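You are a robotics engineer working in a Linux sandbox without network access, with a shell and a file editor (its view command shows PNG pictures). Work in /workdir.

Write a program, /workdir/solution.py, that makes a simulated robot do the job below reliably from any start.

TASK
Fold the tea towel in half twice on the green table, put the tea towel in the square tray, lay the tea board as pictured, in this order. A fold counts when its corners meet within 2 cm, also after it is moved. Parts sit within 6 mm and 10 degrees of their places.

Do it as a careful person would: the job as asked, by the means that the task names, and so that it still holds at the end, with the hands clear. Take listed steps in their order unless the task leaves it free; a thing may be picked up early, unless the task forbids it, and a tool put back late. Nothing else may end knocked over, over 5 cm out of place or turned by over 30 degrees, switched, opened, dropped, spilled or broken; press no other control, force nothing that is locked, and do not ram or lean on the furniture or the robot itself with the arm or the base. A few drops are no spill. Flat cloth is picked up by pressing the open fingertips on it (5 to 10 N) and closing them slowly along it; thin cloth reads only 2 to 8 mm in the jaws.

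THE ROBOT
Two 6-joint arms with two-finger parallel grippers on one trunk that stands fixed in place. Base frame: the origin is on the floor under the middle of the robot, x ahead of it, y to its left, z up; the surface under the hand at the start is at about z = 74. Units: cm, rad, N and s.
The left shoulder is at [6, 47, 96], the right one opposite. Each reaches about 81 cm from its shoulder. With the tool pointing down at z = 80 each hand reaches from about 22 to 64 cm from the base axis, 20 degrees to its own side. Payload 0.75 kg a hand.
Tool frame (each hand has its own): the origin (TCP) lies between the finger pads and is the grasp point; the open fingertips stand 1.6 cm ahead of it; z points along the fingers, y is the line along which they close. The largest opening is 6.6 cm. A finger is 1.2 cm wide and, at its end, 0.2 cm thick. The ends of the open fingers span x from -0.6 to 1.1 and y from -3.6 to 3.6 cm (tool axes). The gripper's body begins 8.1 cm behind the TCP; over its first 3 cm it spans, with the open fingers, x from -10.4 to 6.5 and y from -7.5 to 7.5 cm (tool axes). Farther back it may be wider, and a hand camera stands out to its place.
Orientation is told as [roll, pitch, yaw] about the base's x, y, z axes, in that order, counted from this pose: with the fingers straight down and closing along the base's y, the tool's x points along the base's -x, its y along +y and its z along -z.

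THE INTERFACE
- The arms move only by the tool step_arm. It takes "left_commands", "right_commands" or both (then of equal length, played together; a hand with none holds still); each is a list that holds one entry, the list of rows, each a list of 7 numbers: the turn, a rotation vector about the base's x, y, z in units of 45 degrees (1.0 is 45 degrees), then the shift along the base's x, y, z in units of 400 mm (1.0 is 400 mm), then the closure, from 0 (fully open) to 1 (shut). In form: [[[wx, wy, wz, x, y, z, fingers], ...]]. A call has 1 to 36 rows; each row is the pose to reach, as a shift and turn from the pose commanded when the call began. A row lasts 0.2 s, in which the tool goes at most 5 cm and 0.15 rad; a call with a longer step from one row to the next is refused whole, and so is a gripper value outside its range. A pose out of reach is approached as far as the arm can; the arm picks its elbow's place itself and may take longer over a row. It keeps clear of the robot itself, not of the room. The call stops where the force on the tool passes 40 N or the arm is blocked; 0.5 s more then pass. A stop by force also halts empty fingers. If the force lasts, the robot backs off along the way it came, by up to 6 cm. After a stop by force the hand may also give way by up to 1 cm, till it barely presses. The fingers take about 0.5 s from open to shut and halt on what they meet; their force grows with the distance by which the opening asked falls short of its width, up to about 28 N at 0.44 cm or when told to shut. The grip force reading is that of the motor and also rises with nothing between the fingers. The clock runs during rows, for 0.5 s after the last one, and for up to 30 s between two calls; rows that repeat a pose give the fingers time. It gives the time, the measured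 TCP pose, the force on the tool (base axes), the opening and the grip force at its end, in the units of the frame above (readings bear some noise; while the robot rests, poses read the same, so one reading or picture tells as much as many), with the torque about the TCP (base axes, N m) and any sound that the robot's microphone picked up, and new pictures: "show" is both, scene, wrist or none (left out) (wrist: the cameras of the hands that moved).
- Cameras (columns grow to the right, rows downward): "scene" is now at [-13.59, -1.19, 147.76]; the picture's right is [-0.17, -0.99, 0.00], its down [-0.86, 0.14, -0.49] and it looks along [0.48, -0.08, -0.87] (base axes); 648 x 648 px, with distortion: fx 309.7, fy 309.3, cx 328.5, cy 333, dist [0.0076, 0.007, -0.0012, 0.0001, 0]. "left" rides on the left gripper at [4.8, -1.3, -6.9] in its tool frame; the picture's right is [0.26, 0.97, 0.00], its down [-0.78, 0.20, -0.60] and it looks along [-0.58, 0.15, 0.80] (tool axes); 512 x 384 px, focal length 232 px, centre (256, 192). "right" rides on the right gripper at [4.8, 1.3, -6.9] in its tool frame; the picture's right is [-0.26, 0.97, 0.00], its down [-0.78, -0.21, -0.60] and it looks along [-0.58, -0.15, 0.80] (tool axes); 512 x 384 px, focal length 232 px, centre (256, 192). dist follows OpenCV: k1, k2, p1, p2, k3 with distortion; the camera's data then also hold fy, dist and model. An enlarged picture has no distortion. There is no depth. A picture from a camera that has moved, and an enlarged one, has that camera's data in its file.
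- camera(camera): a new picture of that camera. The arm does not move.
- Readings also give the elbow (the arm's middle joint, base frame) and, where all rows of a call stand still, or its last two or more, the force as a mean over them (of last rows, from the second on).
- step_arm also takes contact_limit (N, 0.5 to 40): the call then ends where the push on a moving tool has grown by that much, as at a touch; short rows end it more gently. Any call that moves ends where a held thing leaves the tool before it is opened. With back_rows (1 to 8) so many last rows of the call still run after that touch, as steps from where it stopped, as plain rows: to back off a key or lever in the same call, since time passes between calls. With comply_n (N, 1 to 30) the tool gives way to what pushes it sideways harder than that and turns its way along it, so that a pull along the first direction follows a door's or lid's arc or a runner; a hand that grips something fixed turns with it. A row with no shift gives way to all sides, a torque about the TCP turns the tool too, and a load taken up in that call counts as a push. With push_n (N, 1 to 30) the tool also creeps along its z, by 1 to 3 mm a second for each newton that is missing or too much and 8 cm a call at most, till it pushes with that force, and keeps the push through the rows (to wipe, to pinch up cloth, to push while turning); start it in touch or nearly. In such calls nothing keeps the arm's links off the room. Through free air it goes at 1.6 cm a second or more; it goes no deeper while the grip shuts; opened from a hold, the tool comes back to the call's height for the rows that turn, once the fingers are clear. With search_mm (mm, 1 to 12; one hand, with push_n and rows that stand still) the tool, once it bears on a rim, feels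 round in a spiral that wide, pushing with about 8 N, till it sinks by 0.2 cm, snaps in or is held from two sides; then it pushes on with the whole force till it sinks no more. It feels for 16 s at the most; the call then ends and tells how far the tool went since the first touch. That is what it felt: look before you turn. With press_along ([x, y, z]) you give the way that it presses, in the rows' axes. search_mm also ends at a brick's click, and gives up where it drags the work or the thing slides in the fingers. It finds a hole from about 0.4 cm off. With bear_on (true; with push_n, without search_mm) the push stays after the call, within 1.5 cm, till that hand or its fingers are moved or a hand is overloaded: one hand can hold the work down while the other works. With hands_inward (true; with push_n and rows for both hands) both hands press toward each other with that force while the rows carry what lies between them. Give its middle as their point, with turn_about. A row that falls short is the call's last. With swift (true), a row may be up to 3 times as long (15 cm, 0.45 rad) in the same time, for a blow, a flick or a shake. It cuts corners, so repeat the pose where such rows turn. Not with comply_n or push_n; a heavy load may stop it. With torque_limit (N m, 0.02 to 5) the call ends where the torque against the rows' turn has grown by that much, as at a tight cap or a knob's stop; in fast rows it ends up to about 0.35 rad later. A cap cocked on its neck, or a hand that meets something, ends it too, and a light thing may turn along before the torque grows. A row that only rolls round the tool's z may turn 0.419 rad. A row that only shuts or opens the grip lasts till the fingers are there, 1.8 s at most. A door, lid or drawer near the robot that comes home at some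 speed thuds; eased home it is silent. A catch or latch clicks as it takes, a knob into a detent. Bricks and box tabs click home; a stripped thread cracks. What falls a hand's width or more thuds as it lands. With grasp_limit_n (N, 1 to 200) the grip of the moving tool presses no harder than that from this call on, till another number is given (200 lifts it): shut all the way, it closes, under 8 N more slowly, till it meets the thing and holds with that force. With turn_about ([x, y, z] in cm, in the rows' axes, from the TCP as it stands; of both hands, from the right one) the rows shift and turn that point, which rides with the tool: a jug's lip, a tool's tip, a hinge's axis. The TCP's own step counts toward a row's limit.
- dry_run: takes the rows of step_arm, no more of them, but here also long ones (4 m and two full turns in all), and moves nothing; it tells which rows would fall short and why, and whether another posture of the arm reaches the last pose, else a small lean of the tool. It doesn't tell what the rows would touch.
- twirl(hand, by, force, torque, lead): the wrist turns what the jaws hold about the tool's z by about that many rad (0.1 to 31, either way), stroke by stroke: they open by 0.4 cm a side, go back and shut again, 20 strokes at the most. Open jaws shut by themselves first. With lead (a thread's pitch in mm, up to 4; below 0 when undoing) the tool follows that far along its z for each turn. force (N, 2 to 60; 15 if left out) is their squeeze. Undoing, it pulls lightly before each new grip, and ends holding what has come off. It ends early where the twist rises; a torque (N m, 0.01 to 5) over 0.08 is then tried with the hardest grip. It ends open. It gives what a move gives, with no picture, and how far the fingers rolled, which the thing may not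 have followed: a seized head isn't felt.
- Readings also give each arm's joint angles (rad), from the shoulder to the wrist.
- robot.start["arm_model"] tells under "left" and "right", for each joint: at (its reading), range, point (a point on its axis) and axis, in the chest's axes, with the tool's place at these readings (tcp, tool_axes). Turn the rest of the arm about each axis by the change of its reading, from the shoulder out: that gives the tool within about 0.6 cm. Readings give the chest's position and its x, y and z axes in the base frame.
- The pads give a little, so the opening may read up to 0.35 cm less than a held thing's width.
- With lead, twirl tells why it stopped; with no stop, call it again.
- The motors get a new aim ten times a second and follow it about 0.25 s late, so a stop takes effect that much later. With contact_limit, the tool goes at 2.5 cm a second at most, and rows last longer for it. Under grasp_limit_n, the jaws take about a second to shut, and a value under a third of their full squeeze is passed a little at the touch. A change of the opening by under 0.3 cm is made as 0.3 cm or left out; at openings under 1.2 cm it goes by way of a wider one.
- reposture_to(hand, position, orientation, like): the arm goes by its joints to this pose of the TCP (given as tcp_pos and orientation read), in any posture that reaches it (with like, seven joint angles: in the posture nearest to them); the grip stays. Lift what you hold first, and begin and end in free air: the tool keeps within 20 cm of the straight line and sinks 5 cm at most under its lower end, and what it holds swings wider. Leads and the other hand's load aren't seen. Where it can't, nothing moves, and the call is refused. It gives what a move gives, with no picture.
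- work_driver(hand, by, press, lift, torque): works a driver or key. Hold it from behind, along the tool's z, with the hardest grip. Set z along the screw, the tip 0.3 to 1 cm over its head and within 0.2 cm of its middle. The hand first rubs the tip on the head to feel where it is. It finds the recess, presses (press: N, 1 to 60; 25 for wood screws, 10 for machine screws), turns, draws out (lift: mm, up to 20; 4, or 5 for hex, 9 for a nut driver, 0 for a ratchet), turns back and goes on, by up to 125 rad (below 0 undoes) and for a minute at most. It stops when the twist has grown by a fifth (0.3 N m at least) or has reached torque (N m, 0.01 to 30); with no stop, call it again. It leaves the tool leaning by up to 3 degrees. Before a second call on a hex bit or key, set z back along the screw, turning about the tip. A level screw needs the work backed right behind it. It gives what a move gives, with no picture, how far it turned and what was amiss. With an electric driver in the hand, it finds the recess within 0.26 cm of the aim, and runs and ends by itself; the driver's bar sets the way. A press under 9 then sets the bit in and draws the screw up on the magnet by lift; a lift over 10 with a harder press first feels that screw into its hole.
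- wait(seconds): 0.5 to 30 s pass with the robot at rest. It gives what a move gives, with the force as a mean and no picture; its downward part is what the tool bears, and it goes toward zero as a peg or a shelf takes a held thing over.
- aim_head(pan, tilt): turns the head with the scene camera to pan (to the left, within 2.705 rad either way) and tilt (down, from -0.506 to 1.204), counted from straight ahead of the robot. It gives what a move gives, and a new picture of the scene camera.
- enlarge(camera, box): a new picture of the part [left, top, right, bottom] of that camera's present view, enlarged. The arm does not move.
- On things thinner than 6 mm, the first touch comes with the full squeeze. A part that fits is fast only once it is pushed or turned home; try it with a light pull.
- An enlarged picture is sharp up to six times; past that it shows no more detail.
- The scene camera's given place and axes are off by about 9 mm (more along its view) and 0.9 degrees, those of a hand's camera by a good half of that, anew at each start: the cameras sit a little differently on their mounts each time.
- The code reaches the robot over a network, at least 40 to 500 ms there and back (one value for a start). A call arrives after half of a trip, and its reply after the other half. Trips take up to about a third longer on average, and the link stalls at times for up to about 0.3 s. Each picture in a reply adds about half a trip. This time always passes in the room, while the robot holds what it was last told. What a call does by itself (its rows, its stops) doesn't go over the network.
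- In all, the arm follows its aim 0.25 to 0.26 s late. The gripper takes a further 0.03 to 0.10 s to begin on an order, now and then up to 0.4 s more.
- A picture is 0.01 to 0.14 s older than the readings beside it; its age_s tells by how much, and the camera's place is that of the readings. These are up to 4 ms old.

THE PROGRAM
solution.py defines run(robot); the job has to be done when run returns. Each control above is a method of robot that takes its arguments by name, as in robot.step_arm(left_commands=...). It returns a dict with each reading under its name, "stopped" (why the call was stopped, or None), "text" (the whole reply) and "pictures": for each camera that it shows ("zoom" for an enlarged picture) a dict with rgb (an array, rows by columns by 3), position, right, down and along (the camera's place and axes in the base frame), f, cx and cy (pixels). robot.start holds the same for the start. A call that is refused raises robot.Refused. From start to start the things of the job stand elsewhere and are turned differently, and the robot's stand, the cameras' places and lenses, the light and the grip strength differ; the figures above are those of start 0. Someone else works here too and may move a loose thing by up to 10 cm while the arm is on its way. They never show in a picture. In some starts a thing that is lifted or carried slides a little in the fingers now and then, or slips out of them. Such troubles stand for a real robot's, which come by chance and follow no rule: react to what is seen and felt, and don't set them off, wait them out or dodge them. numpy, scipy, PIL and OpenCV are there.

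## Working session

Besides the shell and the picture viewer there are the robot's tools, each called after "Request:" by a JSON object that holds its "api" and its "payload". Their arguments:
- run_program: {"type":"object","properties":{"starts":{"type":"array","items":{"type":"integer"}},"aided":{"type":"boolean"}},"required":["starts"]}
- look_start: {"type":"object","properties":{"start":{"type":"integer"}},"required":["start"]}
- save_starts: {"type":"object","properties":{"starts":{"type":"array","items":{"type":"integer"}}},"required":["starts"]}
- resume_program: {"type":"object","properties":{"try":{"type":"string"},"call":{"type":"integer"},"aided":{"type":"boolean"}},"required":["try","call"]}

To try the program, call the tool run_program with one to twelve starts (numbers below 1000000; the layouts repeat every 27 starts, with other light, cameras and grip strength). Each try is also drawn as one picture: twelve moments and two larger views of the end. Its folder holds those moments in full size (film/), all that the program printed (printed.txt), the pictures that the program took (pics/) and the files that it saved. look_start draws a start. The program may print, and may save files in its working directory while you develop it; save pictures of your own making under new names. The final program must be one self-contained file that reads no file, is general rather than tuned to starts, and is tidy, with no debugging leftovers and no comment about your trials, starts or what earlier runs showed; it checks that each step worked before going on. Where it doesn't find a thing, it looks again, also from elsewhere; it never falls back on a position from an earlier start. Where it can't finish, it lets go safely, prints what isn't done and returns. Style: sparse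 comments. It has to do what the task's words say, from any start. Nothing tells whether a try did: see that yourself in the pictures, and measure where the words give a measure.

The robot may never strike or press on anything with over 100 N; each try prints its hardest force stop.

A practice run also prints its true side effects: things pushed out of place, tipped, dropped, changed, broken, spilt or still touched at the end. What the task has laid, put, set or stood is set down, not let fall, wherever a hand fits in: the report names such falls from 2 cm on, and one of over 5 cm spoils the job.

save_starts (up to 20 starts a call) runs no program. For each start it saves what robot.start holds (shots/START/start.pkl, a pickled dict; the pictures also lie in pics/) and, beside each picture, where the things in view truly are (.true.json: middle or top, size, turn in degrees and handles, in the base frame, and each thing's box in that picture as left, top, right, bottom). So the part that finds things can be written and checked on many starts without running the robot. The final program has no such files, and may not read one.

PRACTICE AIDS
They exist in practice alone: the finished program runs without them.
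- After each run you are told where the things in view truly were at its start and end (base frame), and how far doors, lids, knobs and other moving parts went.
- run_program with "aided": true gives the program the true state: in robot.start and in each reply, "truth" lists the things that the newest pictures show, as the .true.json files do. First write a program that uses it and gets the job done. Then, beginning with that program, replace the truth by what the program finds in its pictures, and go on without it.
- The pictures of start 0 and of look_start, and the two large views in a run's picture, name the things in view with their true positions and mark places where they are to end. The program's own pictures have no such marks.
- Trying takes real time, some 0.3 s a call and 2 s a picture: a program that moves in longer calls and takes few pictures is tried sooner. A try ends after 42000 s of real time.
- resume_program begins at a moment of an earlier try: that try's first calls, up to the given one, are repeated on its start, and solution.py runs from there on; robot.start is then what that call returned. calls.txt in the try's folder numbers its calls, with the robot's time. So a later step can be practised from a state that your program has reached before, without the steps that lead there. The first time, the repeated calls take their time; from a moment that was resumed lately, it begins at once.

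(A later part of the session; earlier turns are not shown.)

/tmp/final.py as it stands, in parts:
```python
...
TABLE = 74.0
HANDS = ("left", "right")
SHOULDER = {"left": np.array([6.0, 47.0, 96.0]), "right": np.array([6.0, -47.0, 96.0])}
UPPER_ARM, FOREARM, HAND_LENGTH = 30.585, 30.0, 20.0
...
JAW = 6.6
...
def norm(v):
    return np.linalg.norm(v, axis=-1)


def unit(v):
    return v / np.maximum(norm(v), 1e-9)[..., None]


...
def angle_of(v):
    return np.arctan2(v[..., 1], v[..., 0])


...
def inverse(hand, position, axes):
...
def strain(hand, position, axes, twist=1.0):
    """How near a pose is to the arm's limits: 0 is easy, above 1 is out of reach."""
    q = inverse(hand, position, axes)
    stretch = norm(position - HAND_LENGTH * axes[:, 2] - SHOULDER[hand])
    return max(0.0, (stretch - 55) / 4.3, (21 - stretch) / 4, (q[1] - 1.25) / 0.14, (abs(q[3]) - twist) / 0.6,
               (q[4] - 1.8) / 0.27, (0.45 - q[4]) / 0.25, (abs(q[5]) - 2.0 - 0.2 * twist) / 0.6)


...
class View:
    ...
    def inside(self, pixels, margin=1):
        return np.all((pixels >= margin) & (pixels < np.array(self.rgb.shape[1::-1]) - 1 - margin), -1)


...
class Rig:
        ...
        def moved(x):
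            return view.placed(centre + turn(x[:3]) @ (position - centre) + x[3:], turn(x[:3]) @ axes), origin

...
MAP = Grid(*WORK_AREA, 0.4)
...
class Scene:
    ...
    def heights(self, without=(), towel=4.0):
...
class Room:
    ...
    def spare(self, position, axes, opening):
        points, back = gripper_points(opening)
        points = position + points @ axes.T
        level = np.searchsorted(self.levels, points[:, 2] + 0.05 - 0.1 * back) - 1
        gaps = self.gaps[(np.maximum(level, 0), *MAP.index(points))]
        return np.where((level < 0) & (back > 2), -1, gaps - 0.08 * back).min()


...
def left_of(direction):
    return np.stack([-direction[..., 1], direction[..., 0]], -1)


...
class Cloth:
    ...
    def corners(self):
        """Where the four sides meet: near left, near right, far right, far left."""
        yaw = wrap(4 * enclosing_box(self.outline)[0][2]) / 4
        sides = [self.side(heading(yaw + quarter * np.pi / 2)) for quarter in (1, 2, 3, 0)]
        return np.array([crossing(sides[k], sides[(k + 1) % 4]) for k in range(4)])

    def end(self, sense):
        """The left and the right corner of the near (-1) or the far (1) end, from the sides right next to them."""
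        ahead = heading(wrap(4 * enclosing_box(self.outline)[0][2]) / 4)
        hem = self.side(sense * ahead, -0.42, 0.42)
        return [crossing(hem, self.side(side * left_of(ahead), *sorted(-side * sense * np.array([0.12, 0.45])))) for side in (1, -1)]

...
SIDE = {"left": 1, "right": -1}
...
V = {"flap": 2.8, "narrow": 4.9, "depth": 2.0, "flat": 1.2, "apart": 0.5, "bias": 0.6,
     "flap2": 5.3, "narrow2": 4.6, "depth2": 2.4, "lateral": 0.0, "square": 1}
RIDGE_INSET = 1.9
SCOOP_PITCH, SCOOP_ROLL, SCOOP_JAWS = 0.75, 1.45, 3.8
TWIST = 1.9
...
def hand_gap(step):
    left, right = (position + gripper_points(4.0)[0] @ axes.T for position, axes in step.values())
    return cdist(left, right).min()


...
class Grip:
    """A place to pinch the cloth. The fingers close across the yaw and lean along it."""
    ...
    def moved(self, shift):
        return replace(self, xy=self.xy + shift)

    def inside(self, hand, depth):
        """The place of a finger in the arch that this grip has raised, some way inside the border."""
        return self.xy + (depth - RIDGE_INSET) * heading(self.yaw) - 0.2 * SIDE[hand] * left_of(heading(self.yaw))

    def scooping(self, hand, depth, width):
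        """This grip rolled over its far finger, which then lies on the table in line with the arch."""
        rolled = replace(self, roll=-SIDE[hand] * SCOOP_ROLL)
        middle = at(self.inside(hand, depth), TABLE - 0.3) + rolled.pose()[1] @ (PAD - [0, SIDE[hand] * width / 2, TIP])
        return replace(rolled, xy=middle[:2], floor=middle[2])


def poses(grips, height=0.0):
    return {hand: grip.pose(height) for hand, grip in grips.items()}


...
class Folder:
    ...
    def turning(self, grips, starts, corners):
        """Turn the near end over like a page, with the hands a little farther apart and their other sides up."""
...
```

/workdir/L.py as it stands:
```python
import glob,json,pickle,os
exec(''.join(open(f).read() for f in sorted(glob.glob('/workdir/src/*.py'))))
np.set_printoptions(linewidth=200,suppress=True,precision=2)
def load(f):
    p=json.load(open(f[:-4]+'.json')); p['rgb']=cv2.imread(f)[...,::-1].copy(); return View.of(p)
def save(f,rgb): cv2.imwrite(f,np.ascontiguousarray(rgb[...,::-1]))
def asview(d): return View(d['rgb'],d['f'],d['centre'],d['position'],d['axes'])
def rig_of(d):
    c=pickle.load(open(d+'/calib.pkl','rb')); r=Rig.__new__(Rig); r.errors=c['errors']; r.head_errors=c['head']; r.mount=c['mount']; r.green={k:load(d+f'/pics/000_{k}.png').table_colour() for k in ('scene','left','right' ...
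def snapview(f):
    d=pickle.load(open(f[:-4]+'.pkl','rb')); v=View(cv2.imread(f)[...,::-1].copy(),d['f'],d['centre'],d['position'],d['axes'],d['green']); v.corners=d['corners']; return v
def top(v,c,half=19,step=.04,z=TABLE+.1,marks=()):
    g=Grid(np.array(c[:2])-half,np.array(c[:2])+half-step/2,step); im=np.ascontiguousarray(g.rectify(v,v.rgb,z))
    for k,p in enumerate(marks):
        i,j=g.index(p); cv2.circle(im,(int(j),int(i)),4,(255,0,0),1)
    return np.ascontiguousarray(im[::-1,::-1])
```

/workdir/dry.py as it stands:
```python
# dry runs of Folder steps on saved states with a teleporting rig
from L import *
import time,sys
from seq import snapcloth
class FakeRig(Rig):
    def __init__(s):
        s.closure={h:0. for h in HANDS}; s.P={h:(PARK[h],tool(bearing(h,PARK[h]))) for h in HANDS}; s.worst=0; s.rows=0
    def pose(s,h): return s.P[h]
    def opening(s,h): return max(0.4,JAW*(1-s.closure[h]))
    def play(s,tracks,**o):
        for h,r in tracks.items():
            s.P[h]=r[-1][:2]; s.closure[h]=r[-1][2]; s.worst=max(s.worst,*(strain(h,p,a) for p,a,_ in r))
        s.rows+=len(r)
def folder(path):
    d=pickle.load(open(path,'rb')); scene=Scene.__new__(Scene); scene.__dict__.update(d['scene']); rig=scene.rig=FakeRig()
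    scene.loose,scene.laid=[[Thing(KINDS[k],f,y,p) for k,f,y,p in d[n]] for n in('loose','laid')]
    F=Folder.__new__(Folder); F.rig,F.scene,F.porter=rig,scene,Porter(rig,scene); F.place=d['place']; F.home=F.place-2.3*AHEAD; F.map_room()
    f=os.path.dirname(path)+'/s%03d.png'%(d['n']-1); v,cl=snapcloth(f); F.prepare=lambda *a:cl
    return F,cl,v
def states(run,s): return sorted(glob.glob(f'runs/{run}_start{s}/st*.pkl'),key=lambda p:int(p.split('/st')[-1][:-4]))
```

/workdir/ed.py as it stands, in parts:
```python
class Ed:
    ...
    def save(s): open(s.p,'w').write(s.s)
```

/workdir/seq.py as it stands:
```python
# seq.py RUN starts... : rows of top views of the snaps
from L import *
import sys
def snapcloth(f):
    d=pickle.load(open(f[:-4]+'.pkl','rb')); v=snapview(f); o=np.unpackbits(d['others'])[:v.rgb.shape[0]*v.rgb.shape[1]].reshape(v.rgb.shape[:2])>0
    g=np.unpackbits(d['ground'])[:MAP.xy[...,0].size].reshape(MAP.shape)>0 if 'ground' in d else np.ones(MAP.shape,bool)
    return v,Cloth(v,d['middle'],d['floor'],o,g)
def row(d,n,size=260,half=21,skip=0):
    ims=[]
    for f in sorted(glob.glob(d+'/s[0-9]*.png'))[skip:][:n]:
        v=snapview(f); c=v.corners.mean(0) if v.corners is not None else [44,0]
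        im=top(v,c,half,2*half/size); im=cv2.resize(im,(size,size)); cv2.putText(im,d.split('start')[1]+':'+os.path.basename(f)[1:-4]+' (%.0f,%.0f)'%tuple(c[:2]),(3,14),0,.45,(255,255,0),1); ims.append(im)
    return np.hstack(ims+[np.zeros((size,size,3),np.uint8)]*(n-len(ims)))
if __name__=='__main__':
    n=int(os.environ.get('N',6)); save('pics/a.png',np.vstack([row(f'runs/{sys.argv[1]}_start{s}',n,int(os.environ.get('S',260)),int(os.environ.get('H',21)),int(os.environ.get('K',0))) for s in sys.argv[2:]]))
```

```bash
cd /workdir && for s in 46 47 31 66 49; do echo == $s; grep -n -E " take | carry |set_aside|make_way|search|inspect|set_down|travel|trouble" runs/078_start$s/log.txt | cut -c1-200 | tail -14; done
```

```text
== 46
399:#860-872 t=1255.0 rt=4980 make_way pot[ 81.12 -44.36  74.  ]y4.73p1.00 -> True
401:#876-882 t=1267.6 rt=5017 take infuser[ 40.12 -23.16  74.  ]y0.00p0.93 <right c0.5 l10 30>30> -> True
402:#882-883 t=1269.2 rt=5024 travel right infuser (([ 39.96 -23.23  79.99],.,None),([ 39.88 -23.27  79.99],.,None),([ 39.88 -23.27  81.29],None,None),([ 39.88 -23.27  80.49],None,None)) -> True
403:#883-886 t=1272.3 rt=5035 set_down right infuser[ 40.  -23.2  74. ]y0.00p0.00 . [0.82 0.   4.26] -> True
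405:#876-888 t=1275.5 rt=5046 carry infuser[ 40.12 -23.16  74.  ]y0.00p0.93 infuser[ 40.  -23.2  74. ]y0.00p0.00 <right c0.5 l10 30>30> -> True
406:#876-888 t=1275.5 rt=5046 set_aside infuser[ 40.12 -23.16  74.  ]y0.00p0.93 . -> True
407:#876-888 t=1275.5 rt=5046 make_way pot[ 81.12 -44.36  74.  ]y4.73p1.00 -> True
409:#892-898 t=1288.3 rt=5087 take infuser[ 39.96 -23.36  74.  ]y0.00p0.92 <right c0.5 l10 30>30> -> True
410:#898-899 t=1290.0 rt=5094 travel right infuser (([ 39.8  -23.43  79.99],.,None),([ 39.88 -23.27  79.99],.,None),([ 39.88 -23.27  81.29],None,None),([ 39.88 -23.27  80.49],None,None)) -> True
411:#899-903 t=1293.8 rt=5109 set_down right infuser[ 40.  -23.2  74. ]y0.00p0.00 . [0.8  0.   4.13] -> True
413:#892-905 t=1297.0 rt=5119 carry infuser[ 39.96 -23.36  74.  ]y0.00p0.92 infuser[ 40.  -23.2  74. ]y0.00p0.00 <right c0.5 l10 30>30> -> True
414:#892-905 t=1297.0 rt=5119 set_aside infuser[ 39.96 -23.36  74.  ]y0.00p0.92 . -> True
415:#892-905 t=1297.0 rt=5119 make_way pot[ 81.12 -44.36  74.  ]y4.73p1.00 -> True
416:>>> trouble a pot could not be put in its place
== 47
312:#682-696 t=1233.9 rt=4668 make_way pot[ 81.92 -41.2   74.  ]y0.72p1.00 -> True
314:#700-706 t=1249.8 rt=4708 take lid[ 57.48 -23.8   74.  ]y0.00p0.85 <right c0.3 l0 20>20> -> True
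315:#706-707 t=1251.7 rt=4714 travel right lid (([ 57.24 -23.64  79.05],.,None),([ 57.2  -23.6   79.05],.,None),([ 57.2  -23.6   80.35],None,None),([ 57.2  -23.6   79.55],None,None)) -> True
316:#707-710 t=1255.2 rt=4725 set_down right lid[ 57.2 -23.6  74. ]y0.00p0.00 . [ 0.29 -0.    3.48] -> True
318:#700-712 t=1258.1 rt=4734 carry lid[ 57.48 -23.8   74.  ]y0.00p0.85 lid[ 57.2 -23.6  74. ]y0.00p0.00 <right c0.3 l0 20>20> -> True
319:#700-712 t=1258.1 rt=4734 set_aside lid[ 57.48 -23.8   74.  ]y0.00p0.85 . -> True
320:#700-712 t=1258.1 rt=4734 make_way pot[ 81.92 -41.2   74.  ]y0.72p1.00 -> True
322:#716-723 t=1275.4 rt=4792 take lid[ 57.48 -23.64  74.  ]y0.00p0.85 <right c0.4 l0 20>20> -> True
323:#723-724 t=1277.3 rt=4802 travel right lid (([ 57.28 -23.52  79.05],.,None),([ 57.2  -23.6   79.05],.,None),([ 57.2  -23.6   80.35],None,None),([ 57.2  -23.6   79.55],None,None)) -> True
324:#724-727 t=1280.9 rt=4820 set_down right lid[ 57.2 -23.6  74. ]y0.00p0.00 . [ 0.02 -0.    3.25] -> True
326:#716-729 t=1283.8 rt=4834 carry lid[ 57.48 -23.64  74.  ]y0.00p0.85 lid[ 57.2 -23.6  74. ]y0.00p0.00 <right c0.4 l0 20>20> -> True
327:#716-729 t=1283.8 rt=4834 set_aside lid[ 57.48 -23.64  74.  ]y0.00p0.85 . -> True
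328:#716-729 t=1283.8 rt=4834 make_way pot[ 81.92 -41.2   74.  ]y0.72p1.00 -> True
329:>>> trouble a pot could not be put in its place
== 31
400:#945-959 t=1671.5 rt=5730 carry pot[59.8  26.92 74.  ]y1.27p1.00 pot[62.  26.4 74. ]y1.62p0.00 <left c1.1 l10 270>270> -> True
402:#959-967 t=1689.3 rt=5779 take pot[62.04 26.36 74.  ]y1.62p1.00 <left c7.4 l60 180>180> -> True
403:#967-968 t=1695.8 rt=5797 travel left pot (([62.07 26.66 81.54],.,None),([59.86 28.06 81.54],.,None),([57.38 26.82 83.39],.,None),([55.14 24.36 83.39],.,None),([54.01 21.86 83.64],.,None),([53.61 
404:#959-969 t=1698.5 rt=5808 carry pot[62.04 26.36 74.  ]y1.62p1.00 pot[ 31.93 -20.61  75.6 ]y1.60p0.00 <left c7.4 l60 180>180> -> False
406:#973-981 t=1722.2 rt=5924 take pot[59.64 26.6  74.  ]y1.45p1.00 <left c8.3 l55 180>180> -> True
407:#981-982 t=1728.5 rt=5952 travel left pot (([59.59 26.88 81.55],.,None),([56.81 26.05 81.92],.,None),([54.86 23.77 82.35],.,None),([54.29 21.34 84.05],.,None),([53.74 18.9  85.25],.,None),([53.63 
408:#973-983 t=1731.4 rt=5959 carry pot[59.64 26.6  74.  ]y1.45p1.00 pot[ 31.93 -20.61  75.6 ]y1.60p0.00 <left c8.3 l55 180>180> -> False
410:#987-994 t=1752.8 rt=6020 take pot[59.52 26.72 74.  ]y1.31p1.00 <left c9.1 l45 200>200> -> True
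411:#994-995 t=1759.1 rt=6036 travel left pot (([59.38 27.01 81.58],.,None),([56.76 26.02 81.77],.,None),([54.81 23.74 82.77],.,None),([54.24 21.31 84.08],.,None),([53.68 18.87 85.28],.,None),([53.57 
412:#987-996 t=1762.3 rt=6043 carry pot[59.52 26.72 74.  ]y1.31p1.00 pot[ 31.93 -20.61  75.6 ]y1.60p0.00 <left c9.1 l45 200>200> -> False
414:#1000-1007 t=1784.5 rt=6104 take pot[59.32 26.84 74.  ]y1.29p1.00 <left c9.2 l50 190>190> -> True
415:#1007-1008 t=1790.8 rt=6118 travel left pot (([59.22 27.11 82.57],.,None),([56.79 26.04 82.57],.,None),([54.85 23.76 82.57],.,None),([54.28 21.32 84.07],.,None),([53.73 18.89 85.27],.,None),([53.6
416:#1000-1009 t=1794.2 rt=6126 carry pot[59.32 26.84 74.  ]y1.29p1.00 pot[ 31.93 -20.61  75.6 ]y1.60p0.00 <left c9.2 l50 190>190> -> False
417:>>> trouble a pot could not be put in its place
== 66
238:#522-543 t=841.7 rt=2944 search  -> None
239:#547-568 t=877.0 rt=3032 search  -> None
240:#572-593 t=912.3 rt=3118 search  -> None
241:#597-618 t=947.7 rt=3203 search  -> None
242:#622-643 t=982.3 rt=3288 search  -> None
243:#647-668 t=1017.8 rt=3417 search  -> None
244:#672-693 t=1053.0 rt=3520 search  -> None
245:#697-718 t=1088.2 rt=3644 search  -> None
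246:#722-743 t=1123.5 rt=3754 search  -> None
247:#747-768 t=1157.9 rt=3860 search  -> None
248:#772-793 t=1193.2 rt=3986 search  -> None
249:#797-818 t=1228.2 rt=4084 search  -> None
250:#822-843 t=1263.4 rt=4182 search  -> None
251:>>> trouble a pot could not be put in its place
== 49
164:#361-363 t=530.6 rt=2209 carry cup[ 40.55 -49.71  75.6 ]y0.00p0.80 cup[ 39.89 -49.15  76.4 ]y0.00p0.00 <right c0.0 l0 0>0> -> False
166:#367-369 t=536.4 rt=2223 take cup[ 40.55 -49.71  75.6 ]y0.00p0.79 <right c0.0 l0 0>0> -> False
167:#367-369 t=536.4 rt=2223 carry cup[ 40.55 -49.71  75.6 ]y0.00p0.79 cup[ 39.89 -49.15  76.4 ]y0.00p0.00 <right c0.0 l0 0>0> -> False
169:#373-375 t=542.1 rt=2236 take cup[ 40.55 -49.67  75.6 ]y0.00p0.78 <right c0.0 l0 0>0> -> False
170:#373-375 t=542.1 rt=2236 carry cup[ 40.55 -49.67  75.6 ]y0.00p0.78 cup[ 39.89 -49.15  76.4 ]y0.00p0.00 <right c0.0 l0 0>0> -> False
172:#379-381 t=547.9 rt=2250 take cup[ 40.55 -49.71  75.6 ]y0.00p0.82 <right c0.0 l0 0>0> -> False
173:#379-381 t=547.9 rt=2250 carry cup[ 40.55 -49.71  75.6 ]y0.00p0.82 cup[ 39.89 -49.15  76.4 ]y0.00p0.00 <right c0.0 l0 0>0> -> False
175:#385-387 t=553.7 rt=2265 take cup[ 40.55 -49.67  75.6 ]y0.00p0.79 <right c0.0 l0 0>0> -> False
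176:#385-387 t=553.7 rt=2265 carry cup[ 40.55 -49.67  75.6 ]y0.00p0.79 cup[ 39.89 -49.15  76.4 ]y0.00p0.00 <right c0.0 l0 0>0> -> False
178:#391-393 t=559.6 rt=2278 take cup[ 40.55 -49.67  75.6 ]y0.00p0.80 <right c0.0 l0 0>0> -> False
179:#391-393 t=559.6 rt=2278 carry cup[ 40.55 -49.67  75.6 ]y0.00p0.80 cup[ 39.89 -49.15  76.4 ]y0.00p0.00 <right c0.0 l0 0>0> -> False
181:#397-399 t=565.6 rt=2292 take cup[ 40.55 -49.71  75.6 ]y0.00p0.80 <right c0.0 l0 0>0> -> False
182:#397-399 t=565.6 rt=2292 carry cup[ 40.55 -49.71  75.6 ]y0.00p0.80 cup[ 39.89 -49.15  76.4 ]y0.00p0.00 <right c0.0 l0 0>0> -> False
183:>>> trouble a cup could not be put in its place
```

```bash
cd /workdir && cat > d14.py <<'E'
from dry import *
def why(F,steps,opening,twist):
    out=[]
    for h in HANDS:
        st=[strain(h,*s[h],twist) for s in steps]; sp=[F.room.spare(*s[h],opening) for s in steps]
        k=int(np.argmax(st)); q=inverse(h,*steps[k][h]); stretch=norm(steps[k][h][0]-HAND_LENGTH*steps[k][h][1][:,2]-SHOULDER[h])
        out.append(f'{h[0]} st{max(st):.2f}@{k}(q{np.round(q[[1,3,4,5]],2)} r{stretch:.0f}) sp{min(sp):.1f}@{np.argmin(sp)}' if max(st)>.8 else f'{h[0]} st{max(st):.2f} sp{min(sp):.1f}@{np.argmin(sp)}')
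    return ' | '.join(out)+' gap %.1f'%min(hand_gap(s) for s in steps)
def explain(F,corners):
    middles = (corners[:2] + corners[:1:-1]) / 2
    near = corners[:2].mean(0) - middles.mean(0)
    across, run = left_of(unit(near)), near - V["flap"] * unit(near)
    for more, skew in ((0,.08),(.2,.08),(0.,.32),(.2,.32)):
        grips = {hand: Grip(middle + side * RIDGE_INSET * across, angle_of(side * across) - skew * (side > 0), SCOOP_PITCH - 0.05 + side * (0.05 - more)) for (hand, side), middle in zip(SIDE.items(), middles)}
        starts = {hand: grip.inside(hand, V["depth"]) + run for hand, grip in grips.items()}
        steps = [{hand: grip.moved(shift).scooping(hand, depth, SCOOP_JAWS).pose() for hand, grip in grips.items()} for shift, depth in ((0, -1.5), (0, 2.2), (run, 2.2))]
        print('  ',more,skew,'gather',why(F,[poses(grips)],JAW,TWIST)); print('        scoop',why(F,steps,SCOOP_JAWS,TWIST)); print('        turn ',why(F,F.turning(grips,starts,corners),1.0,TWIST))
if __name__=='__main__':
  ims=[]
  for s in (34,46,47,31,66):
    p=states('078',s)[-1]; F,cl,v=folder(p); c=np.array([*cl.end(-1), *cl.end(1)[::-1]]); print(s,np.round(c,1).tolist(),F.scene.board,F.scene.tray); explain(F,c)
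    h=F.scene.heights(); im=np.zeros(MAP.shape+(3,),np.uint8); im[F.scene.ground]=(170,210,170); im[h>TABLE]=np.stack([np.clip(200-(h-TABLE)*25,0,255)]*3,-1)[h>TABLE]; im[F.scene.towel]=(100,100,255)
    ims.append(cv2.resize(np.ascontiguousarray(im[::-1,::-1]),None,fx=2,fy=2,interpolation=0))
  ims.append(0*ims[0]); save('pics/a.png',np.vstack([np.hstack(ims[i:i+2]) for i in range(0,6,2)]))
E
python3 d14.py
```

```text
34 [[26.6, 6.7], [27.2, -7.3], [55.5, -7.8], [56.2, 6.3]] [ 37.33 -31.34   6.23] [53.2  26.9   1.57]
   0 0.08 gather l st0.00 sp-0.0@0 | r st0.00 sp8.8@0 gap 5.8
        scoop l st0.00 sp-0.9@0 | r st0.32 sp3.6@2 gap 3.2
        turn  l st0.22 sp-0.9@1 | r st0.37 sp5.9@0 gap 6.8
   0.2 0.08 gather l st0.00 sp6.2@0 | r st0.00 sp-0.9@0 gap 5.9
        scoop l st0.10 sp3.5@0 | r st0.21 sp-0.9@0 gap 3.5
        turn  l st0.80 sp-0.9@2 | r st0.07 sp-0.9@5 gap 6.8
   0.0 0.32 gather l st0.00 sp-0.0@0 | r st0.00 sp8.8@0 gap 5.2
        scoop l st0.00 sp-0.9@0 | r st0.32 sp3.6@2 gap 3.5
        turn  l st0.27 sp-0.9@1 | r st0.37 sp5.9@0 gap 6.7
   0.2 0.32 gather l st0.00 sp6.9@0 | r st0.00 sp-0.9@0 gap 5.6
        scoop l st0.00 sp3.4@0 | r st0.21 sp-0.9@0 gap 3.7
        turn  l st1.16@6(q[ 1.1  -0.67  0.57 -3.08] r52) sp-0.9@2 | r st0.07 sp-0.9@5 gap 6.8
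46 [[29.6, 3.8], [29.2, -10.1], [57.8, -11.1], [58.2, 3.0]] [ 46.16 -44.6    4.71] [58.29 22.03  1.28]
   0 0.08 gather l st0.00 sp0.3@0 | r st0.00 sp7.2@0 gap 5.8
        scoop l st0.00 sp-0.9@0 | r st0.17 sp4.3@0 gap 3.2
        turn  l st0.54 sp-0.9@0 | r st0.33 sp-0.9@3 gap 6.7
   0.2 0.08 gather l st0.00 sp2.2@0 | r st0.00 sp4.7@0 gap 5.9
        scoop l st0.00 sp2.9@0 | r st0.08 sp3.5@0 gap 3.4
        turn  l st1.04@6(q[ 1.36 -0.6   0.94 -3.  ] r58) sp-0.9@2 | r st0.00 sp-0.9@3 gap 6.8
   0.0 0.32 gather l st0.00 sp1.1@0 | r st0.00 sp7.2@0 gap 5.1
        scoop l st0.00 sp-0.9@0 | r st0.17 sp4.3@0 gap 3.5
        turn  l st0.67 sp-0.9@1 | r st0.33 sp-0.9@3 gap 6.7
   0.2 0.32 gather l st0.00 sp3.4@0 | r st0.00 sp4.7@0 gap 5.5
        scoop l st0.00 sp4.1@0 | r st0.08 sp3.5@0 gap 3.7
        turn  l st1.15@6(q[ 1.25 -0.56  0.71  3.07] r56) sp-0.9@1 | r st0.00 sp-0.9@3 gap 6.7
47 [[31.7, 1.0], [32.6, -13.4], [60.5, -13.0], [60.5, 0.8]] [ 49.12 -38.58   4.71] [63.92 21.12  1.57]
   0 0.08 gather l st0.00 sp2.0@0 | r st0.00 sp15.2@0 gap 5.9
        scoop l st0.00 sp1.1@0 | r st0.00 sp9.2@2 gap 3.3
        turn  l st1.45@6(q[ 1.45 -0.79  0.85 -2.94] r59) sp-0.9@6 | r st0.32 sp11.0@6 gap 6.8
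   0.2 0.08 gather l st0.09 sp8.9@0 | r st0.00 sp5.5@0 gap 6.0
        scoop l st0.22 sp6.0@0 | r st0.00 sp1.9@0 gap 3.5
        turn  l st2.61@6(q[ 1.62 -0.48  1.12  3.01] r61) sp4.2@2 | r st0.34 sp2.7@4 gap 6.8
   0.0 0.32 gather l st0.39 sp1.1@0 | r st0.00 sp15.2@0 gap 5.2
        scoop l st0.36 sp-0.9@0 | r st0.00 sp9.2@2 gap 3.6
        turn  l st1.16@6(q[ 1.32 -0.8   0.55 -3.07] r57) sp-0.9@6 | r st0.32 sp11.0@6 gap 6.8
   0.2 0.32 gather l st0.62 sp10.0@0 | r st0.00 sp5.5@0 gap 5.6
        scoop l st0.66 sp5.1@0 | r st0.00 sp1.9@0 gap 3.8
        turn  l st1.24@5(q[ 1.27 -0.68  0.62 -3.12] r57) sp4.1@3 | r st0.34 sp2.7@4 gap 6.8
31 [[24.8, 16.1], [25.5, 2.5], [53.8, 2.3], [53.8, 16.5]] [ 40.73 -20.32   1.6 ] [42.14 38.64  1.66]
   0 0.08 gather l st0.00 sp1.1@0 | r st0.00 sp12.4@0 gap 5.7
        scoop l st0.00 sp-0.9@0 | r st0.43 sp2.0@2 gap 3.1
        turn  l st0.00 sp-0.9@0 | r st1.03@6(q[1.39 0.71 0.92 2.92] r59) sp4.3@0 gap 6.6
   0.2 0.08 gather l st0.00 sp7.3@0 | r st0.00 sp2.7@0 gap 5.8
        scoop l st0.18 sp2.0@2 | r st0.13 sp-0.5@0 gap 3.3
        turn  l st0.22 sp-0.5@3 | r st0.84@6(q[1.37 1.03 0.84 2.62] r57) sp0.3@4 gap 6.7
   0.0 0.32 gather l st0.00 sp0.7@0 | r st0.00 sp12.4@0 gap 5.0
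        scoop l st0.00 sp-0.9@2 | r st0.43 sp2.0@2 gap 3.4
        turn  l st0.00 sp-0.9@0 | r st1.03@6(q[1.39 0.71 0.92 2.92] r59) sp4.3@0 gap 6.6
   0.2 0.32 gather l st0.00 sp8.4@0 | r st0.00 sp2.7@0 gap 5.4
        scoop l st0.00 sp2.4@2 | r st0.13 sp-0.5@0 gap 3.6
        turn  l st0.43 sp-0.5@3 | r st0.84@6(q[1.37 1.03 0.84 2.62] r57) sp0.3@4 gap 6.6
66 [[27.3, -2.5], [27.5, -16.4], [56.2, -16.0], [56.0, -1.6]] [ 45.1  -37.87   4.67] [61.09 29.46  1.56]
   0 0.08 gather l st0.00 sp12.4@0 | r st0.00 sp1.2@0 gap 5.9
        scoop l st0.11 sp4.4@2 | r st0.00 sp-0.8@2 gap 3.3
        turn  l st0.76 sp6.7@0 | r st0.02 sp2.0@0 gap 6.9
   0.2 0.08 gather l st0.00 sp14.6@0 | r st0.00 sp0.1@0 gap 6.0
        scoop l st0.00 sp4.0@2 | r st0.00 sp-0.9@0 gap 3.5
        turn  l st1.22@6(q[ 1.41 -0.54  0.92  3.11] r59) sp6.7@0 | r st0.00 sp-0.6@0 gap 6.9
   0.0 0.32 gather l st0.00 sp12.8@0 | r st0.00 sp1.2@0 gap 5.2
        scoop l st0.00 sp5.2@2 | r st0.00 sp-0.8@2 gap 3.6
        turn  l st0.99@6(q[ 1.24 -0.89  0.48 -2.98] r55) sp7.5@3 | r st0.02 sp2.0@0 gap 6.8
   0.2 0.32 gather l st0.30 sp14.7@0 | r st0.00 sp0.1@0 gap 5.6
        scoop l st0.38 sp4.8@2 | r st0.00 sp-0.9@0 gap 3.8
        turn  l st1.14@5(q[ 1.19 -0.75  0.54 -3.06] r55) sp7.5@3 | r st0.00 sp-0.6@0 gap 6.9
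```

View /workdir/pics/a.png

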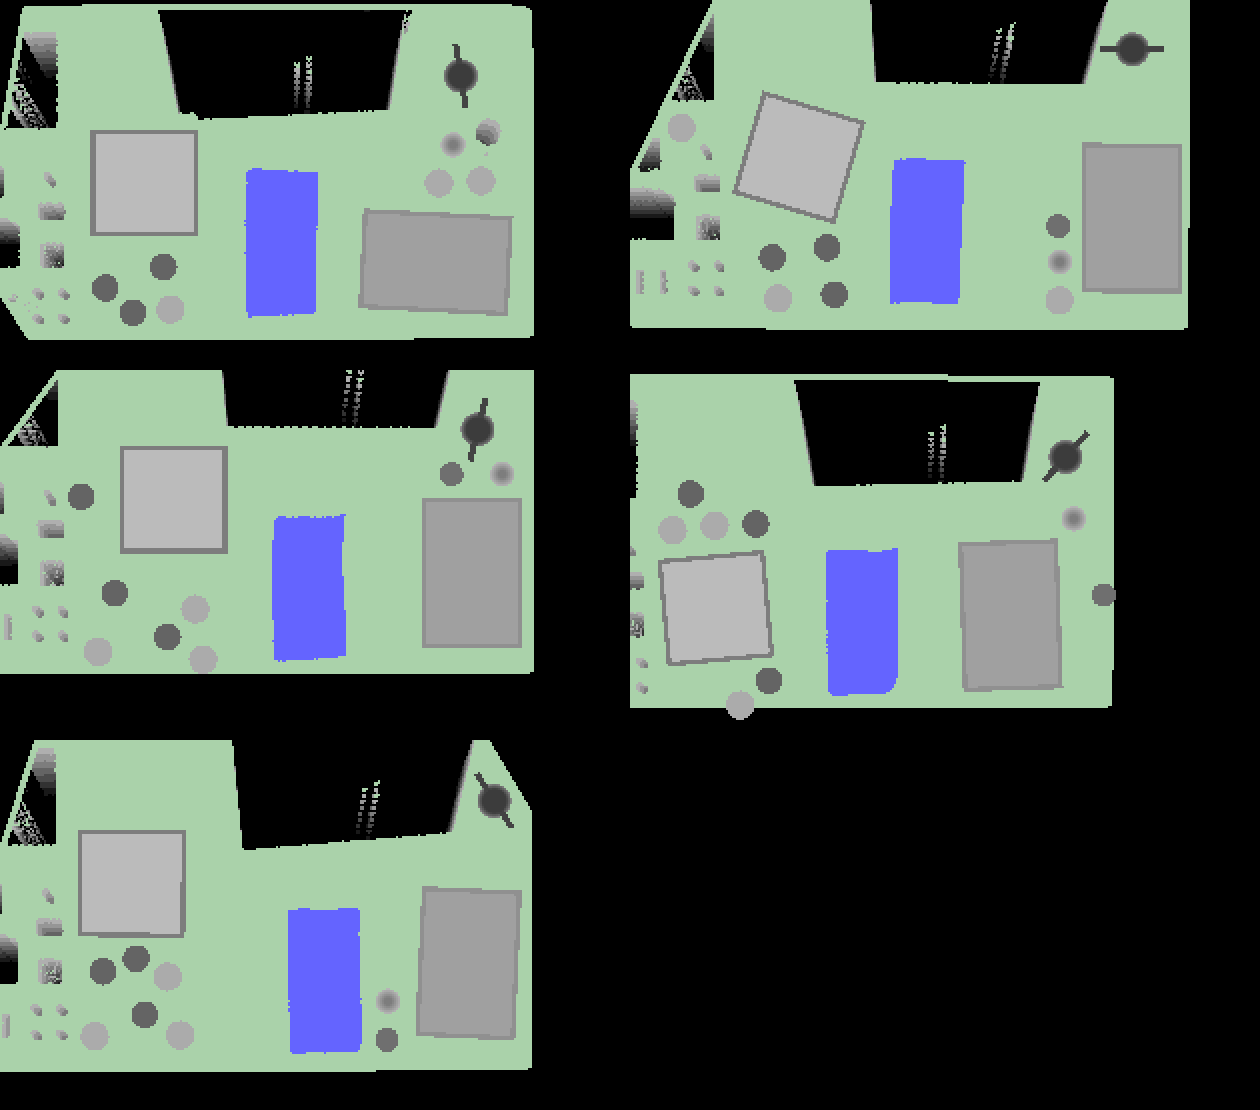

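```bash
cd /workdir && for s in 40 42; do echo == $s; grep -E "@ |turning|halving|carrying|press |jaws \[" runs/078_start$s/log.txt | grep -v SNAP | cut -c1-250; done; cat wm3.py; ls runs/078_start42/s*_*.png | tr '\n' ' '
```

```text
== 40
   halving right 5.425633015110579 (array([41.7, -7.6]), 'right', 0.15, 0.2)
   @ stage 1 A(27.1,-1.9,z0.1) T(26.5,-1.5,z0.2) U(55.0,-0.8,z0.2) B(55.6,-1.2,z0.1) [-0.6 14.1  0.3 14.7] 0.7 0.6 ev 0.58 corners [[26.8, -1.0], [27.2, -14.7], [55.6, -15.5], [55.7, -1.0]]
   turning 1.8 [[26.7, -1.4], [27.3, -14.2], [55.6, -15.5], [55.7, -1.1]]
      press [-0.21  0.16  0.51] [-0.17 -0.12  0.52]
      press [-0.13  0.22  0.51]
   @ rise jaws 4.97 5.0 tips [41.1 -3.4  3.7] [ 41.2 -12.7   3.6] A(27.9,-1.8,z0.1) T(27.4,-1.4,z0.3) U(55.0,-0.9,z0.2) B(55.6,-1.2,z0.1)
      press [-0.23  0.52  0.48] [-0.26 -0.46  0.55]
      press [-0.1   0.44  0.49] [-0.32 -0.26  0.57]
   @ in jaws 3.75 3.81 tips [40.8 -4.6  1.4] [ 41.1 -11.2   1.4] A(27.9,-1.8,z0.1) T(27.5,-1.3,z0.2) U(54.8,-0.8,z0.2) B(55.2,-1.0,z0.1)
   jaws [0.27, 0.24]
   @ took jaws 0.27 0.24 tips [29.4 -3.6  0.8] [ 29.7 -11.9   0.9] A(27.1,-1.9,z1.3) T(26.7,-1.8,z1.9) U(54.7,-0.9,z0.2) B(55.1,-1.0,z0.1)
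   @ aim [[26.56, -1.36], [27.08, -14.18], [55.28, -15.45], [55.38, -1.07]] starts {'left': array([29.45, -3.56]), 'right': array([ 29.72, -11.92])} end [array([51.97, -2.86, 75.6 ]), array([ 51.98, -12.23,  75.6 ])]
   @ land jaws 0.24 0.22 tips [51.7 -3.   1.6] [ 51.8 -12.1   1.6] A(53.9,-2.7,z3.6) T(53.4,-1.8,z3.9) U(54.9,-0.9,z0.2) B(55.2,-1.0,z0.1)
   @ stage 2 A(54.6,-1.0,z0.9) T(54.7,-0.7,z0.4) U(54.9,-0.9,z0.2) B(55.2,-1.0,z0.1) [ 0.1 -0.3  0.1 -0.1] 0.5 0.4 ev 0.27 corners [[41.6, -1.3], [42.2, -15.6], [56.2, -15.3], [55.7, -1.0]]
   carrying -1.1 0.75 -1.52 [ 0.54  0.   18.  ]
      press [-0.08 -0.12  0.65]
      press [-0.38  0.41  0.47]
      press [-0.21  0.4   0.47]
   @ tin jaws 3.75 tips [50.2 -4.8  1.4] A(54.7,-1.3,z1.7) T(54.4,-0.6,z1.4) U(54.2,-0.6,z0.3) B(54.3,-0.8,z0.1)
   jaws [0.49]
   @ ttook jaws 0.49 tips [50.6 -3.5  1.1] A(55.7,-0.6,z3.7) T(55.4,-0.2,z2.0) U(55.0,-0.6,z0.9) B(54.5,-0.6,z0.1)
   @ tland jaws 0.46 tips [60.7 32.8  2. ] A(63.7,37.7,z4.8) T(63.2,38.0,z3.3) U(63.0,37.6,z2.1) B(62.7,37.1,z0.6)
   @ stage 3 A(63.0,38.6,z1.1) T(62.9,38.7,z0.7) U(63.1,38.3,z0.6) B(63.3,38.2,z0.6) [-0.1 -0.2  0.   0.3] 0.6 0.8 ev 0.37 corners [[52.0, 32.3], [58.9, 19.9], [71.5, 26.1], [64.9, 38.8]]
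== 42
   halving right 13.818775085098746 (array([41.7, -2. ]), 'right', 0.15, 0.6)
   @ stage 1 A(27.5,4.0,z0.3) T(28.0,5.0,z0.2) U(56.3,3.8,z0.2) B(55.8,3.7,z0.1) [-0.2 14.6  0.1 15.1] 0.5 0.7 ev 0.77 corners [[27.3, 4.8], [27.0, -9.3], [55.8, -9.9], [56.7, 4.4]]
   turning 2.6 [[27.3, 4.9], [27.1, -9.2], [55.9, -10.0], [56.6, 4.1]]
      press [-0.17  0.16  0.63] [-0.52 -0.39  0.5 ]
      press [-0.24 -0.15  0.51]
   @ rise jaws 4.39 4.39 tips [41.6  2.5  3.5] [41.3 -7.5  3.5] A(28.3,4.1,z0.3) T(28.9,5.0,z0.2) U(55.6,3.7,z0.2) B(55.3,3.7,z0.1)
      press [-0.16  0.31  0.61] [-0.19 -0.26  0.56]
      press [-0.23  0.46  0.58] [-0.42 -0.59  0.56]
      press [-0.22 -0.36  0.56]
   @ in jaws 3.8 3.8 tips [41.4  1.1  1.6] [41.4 -5.8  1.4] A(28.3,4.1,z0.2) T(28.9,4.9,z0.2) U(55.7,3.8,z0.2) B(55.4,3.7,z0.1)
   jaws [0.26, 0.33]
   @ took jaws 0.26 0.33 tips [29.8  2.3  0.9] [29.3 -6.3  0.8] A(22.0,3.8,z-3.1) T(21.8,4.5,z-2.5) U(47.2,4.1,z0.2) B(46.8,4.2,z0.1)
   @ aim [[23.56, 4.98], [23.31, -9.05], [55.92, -10.03], [56.59, 4.13]] starts {'left': array([29.76,  2.28]), 'right': array([29.35, -6.3 ])} end [array([49.63,  2.34, 75.6 ]), array([49.48, -7.25, 75.6 ])]
   @ land jaws 0.3 0.33 tips [49.4  1.9  1.7] [49.2 -6.8  1.9] A(43.9,1.8,z2.7) T(45.7,0.2,z1.7) U(47.9,4.0,z0.1) B(47.5,4.1,z0.1)
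   @ stage 2 A(44.4,2.6,z1.9) T(46.3,1.0,z1.1) U(48.0,4.0,z0.1) B(47.5,4.0,z0.1) [ 0.5  1.2 -0.7 -1.8] 1.0 1.5 ev 0.08 corners [[40.7, 4.5], [40.8, -10.3], [56.3, -9.0], [53.1, 4.1]]
   carrying -1.3 0.75 -1.35 [ 0.18  0.   18.  ]
      press [-0.27 -0.14  0.71]
      press [-0.13 -0.14  0.74]
      press [-0.13  0.05  0.96]
   @ tin jaws 3.7 tips [49.  -0.6  2. ] A(45.1,-0.3,z3.9) T(48.6,0.6,z5.5) U(50.4,-0.4,z0.1) B(50.0,0.0,z0.0)
   jaws [0.43]
   @ ttook jaws 0.43 tips [48.  -0.1  0.9] A(44.6,2.2,z2.9) T(47.8,2.2,z4.0) U(49.2,-1.3,z0.0) B(49.1,0.0,z0.0)
   @ tland jaws 0.4 tips [57.5 37.7  2. ] A(54.1,38.9,z4.5) T(57.3,39.5,z5.4) U(62.7,26.9,z0.6) B(61.6,27.9,z0.6)
   @ stage 0 A(53.4,40.4,z4.6) T(56.7,41.5,z4.2) U(62.4,27.4,z0.6) B(61.4,28.5,z0.6) [ 2.7 -4.8 19.4  3.4] 4.7 11.6 ev -0.40 corners [[57.3, 43.7], [51.6, 27.7], [56.3, 19.5], [74.4, 47.9]]
# wm3.py DIR cols tags... : grid of tagged snaps of one run dir
import sys,glob,cv2,numpy as np,os
d=sys.argv[1]; C=int(sys.argv[2]); W=int(os.environ.get('W',400)); H=W*3//4; ims=[]
for t in sys.argv[3:]:
    f=sorted(glob.glob(f'runs/{d}/s*_{t}.png')) or sorted(glob.glob(f'runs/{d}/{t}.png'))
    if not f: ims.append(np.zeros((H,W,3),np.uint8)); continue
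    im=cv2.imread(f[int(os.environ.get('K',0))%len(f)]); h,w=im.shape[:2]
    if t[-1] in 'LRw': im=np.uint8(255*(im[::-1,::-1][h//8:7*h//8,w//8:7*w//8]/255)**.5)
    else: im=im[h//8:7*h//8]
    im=cv2.resize(im,(W,H),interpolation=cv2.INTER_AREA); cv2.putText(im,t,(5,16),0,.55,(0,255,255),2); ims.append(im)
while len(ims)%C: ims.append(np.zeros((H,W,3),np.uint8))
cv2.imwrite('pics/a.png',np.vstack([np.hstack(ims[i:i+C]) for i in range(0,len(ims),C)]))
runs/078_start42/s185_rise.png runs/078_start42/s186_riseL.png runs/078_start42/s187_riseR.png runs/078_start42/s202_in.png runs/078_start42/s203_inL.png runs/078_start42/s204_inR.png runs/078_start42/s207_took.png runs/078_start42/s208_tookL.png runs/078_start42/s212_land.png runs/078_start42/s236_toutL.png runs/078_start42/s239_tin.png runs/078_start42/s240_tinL.png runs/078_start42/s243_ttook.png runs/078_start42/s244_ttookL.png runs/078_start42/s248_tland.png 
```

```bash
cd /workdir && W=480 python3 wm3.py 078_start42 3 rise riseL riseR in inL inR took tookL land; cp pics/a.png pics/b.png;  W=480 python3 wm3.py 078_start40 3 rise riseL riseR in inL inR took tookL land
```

```text
(no output)
```

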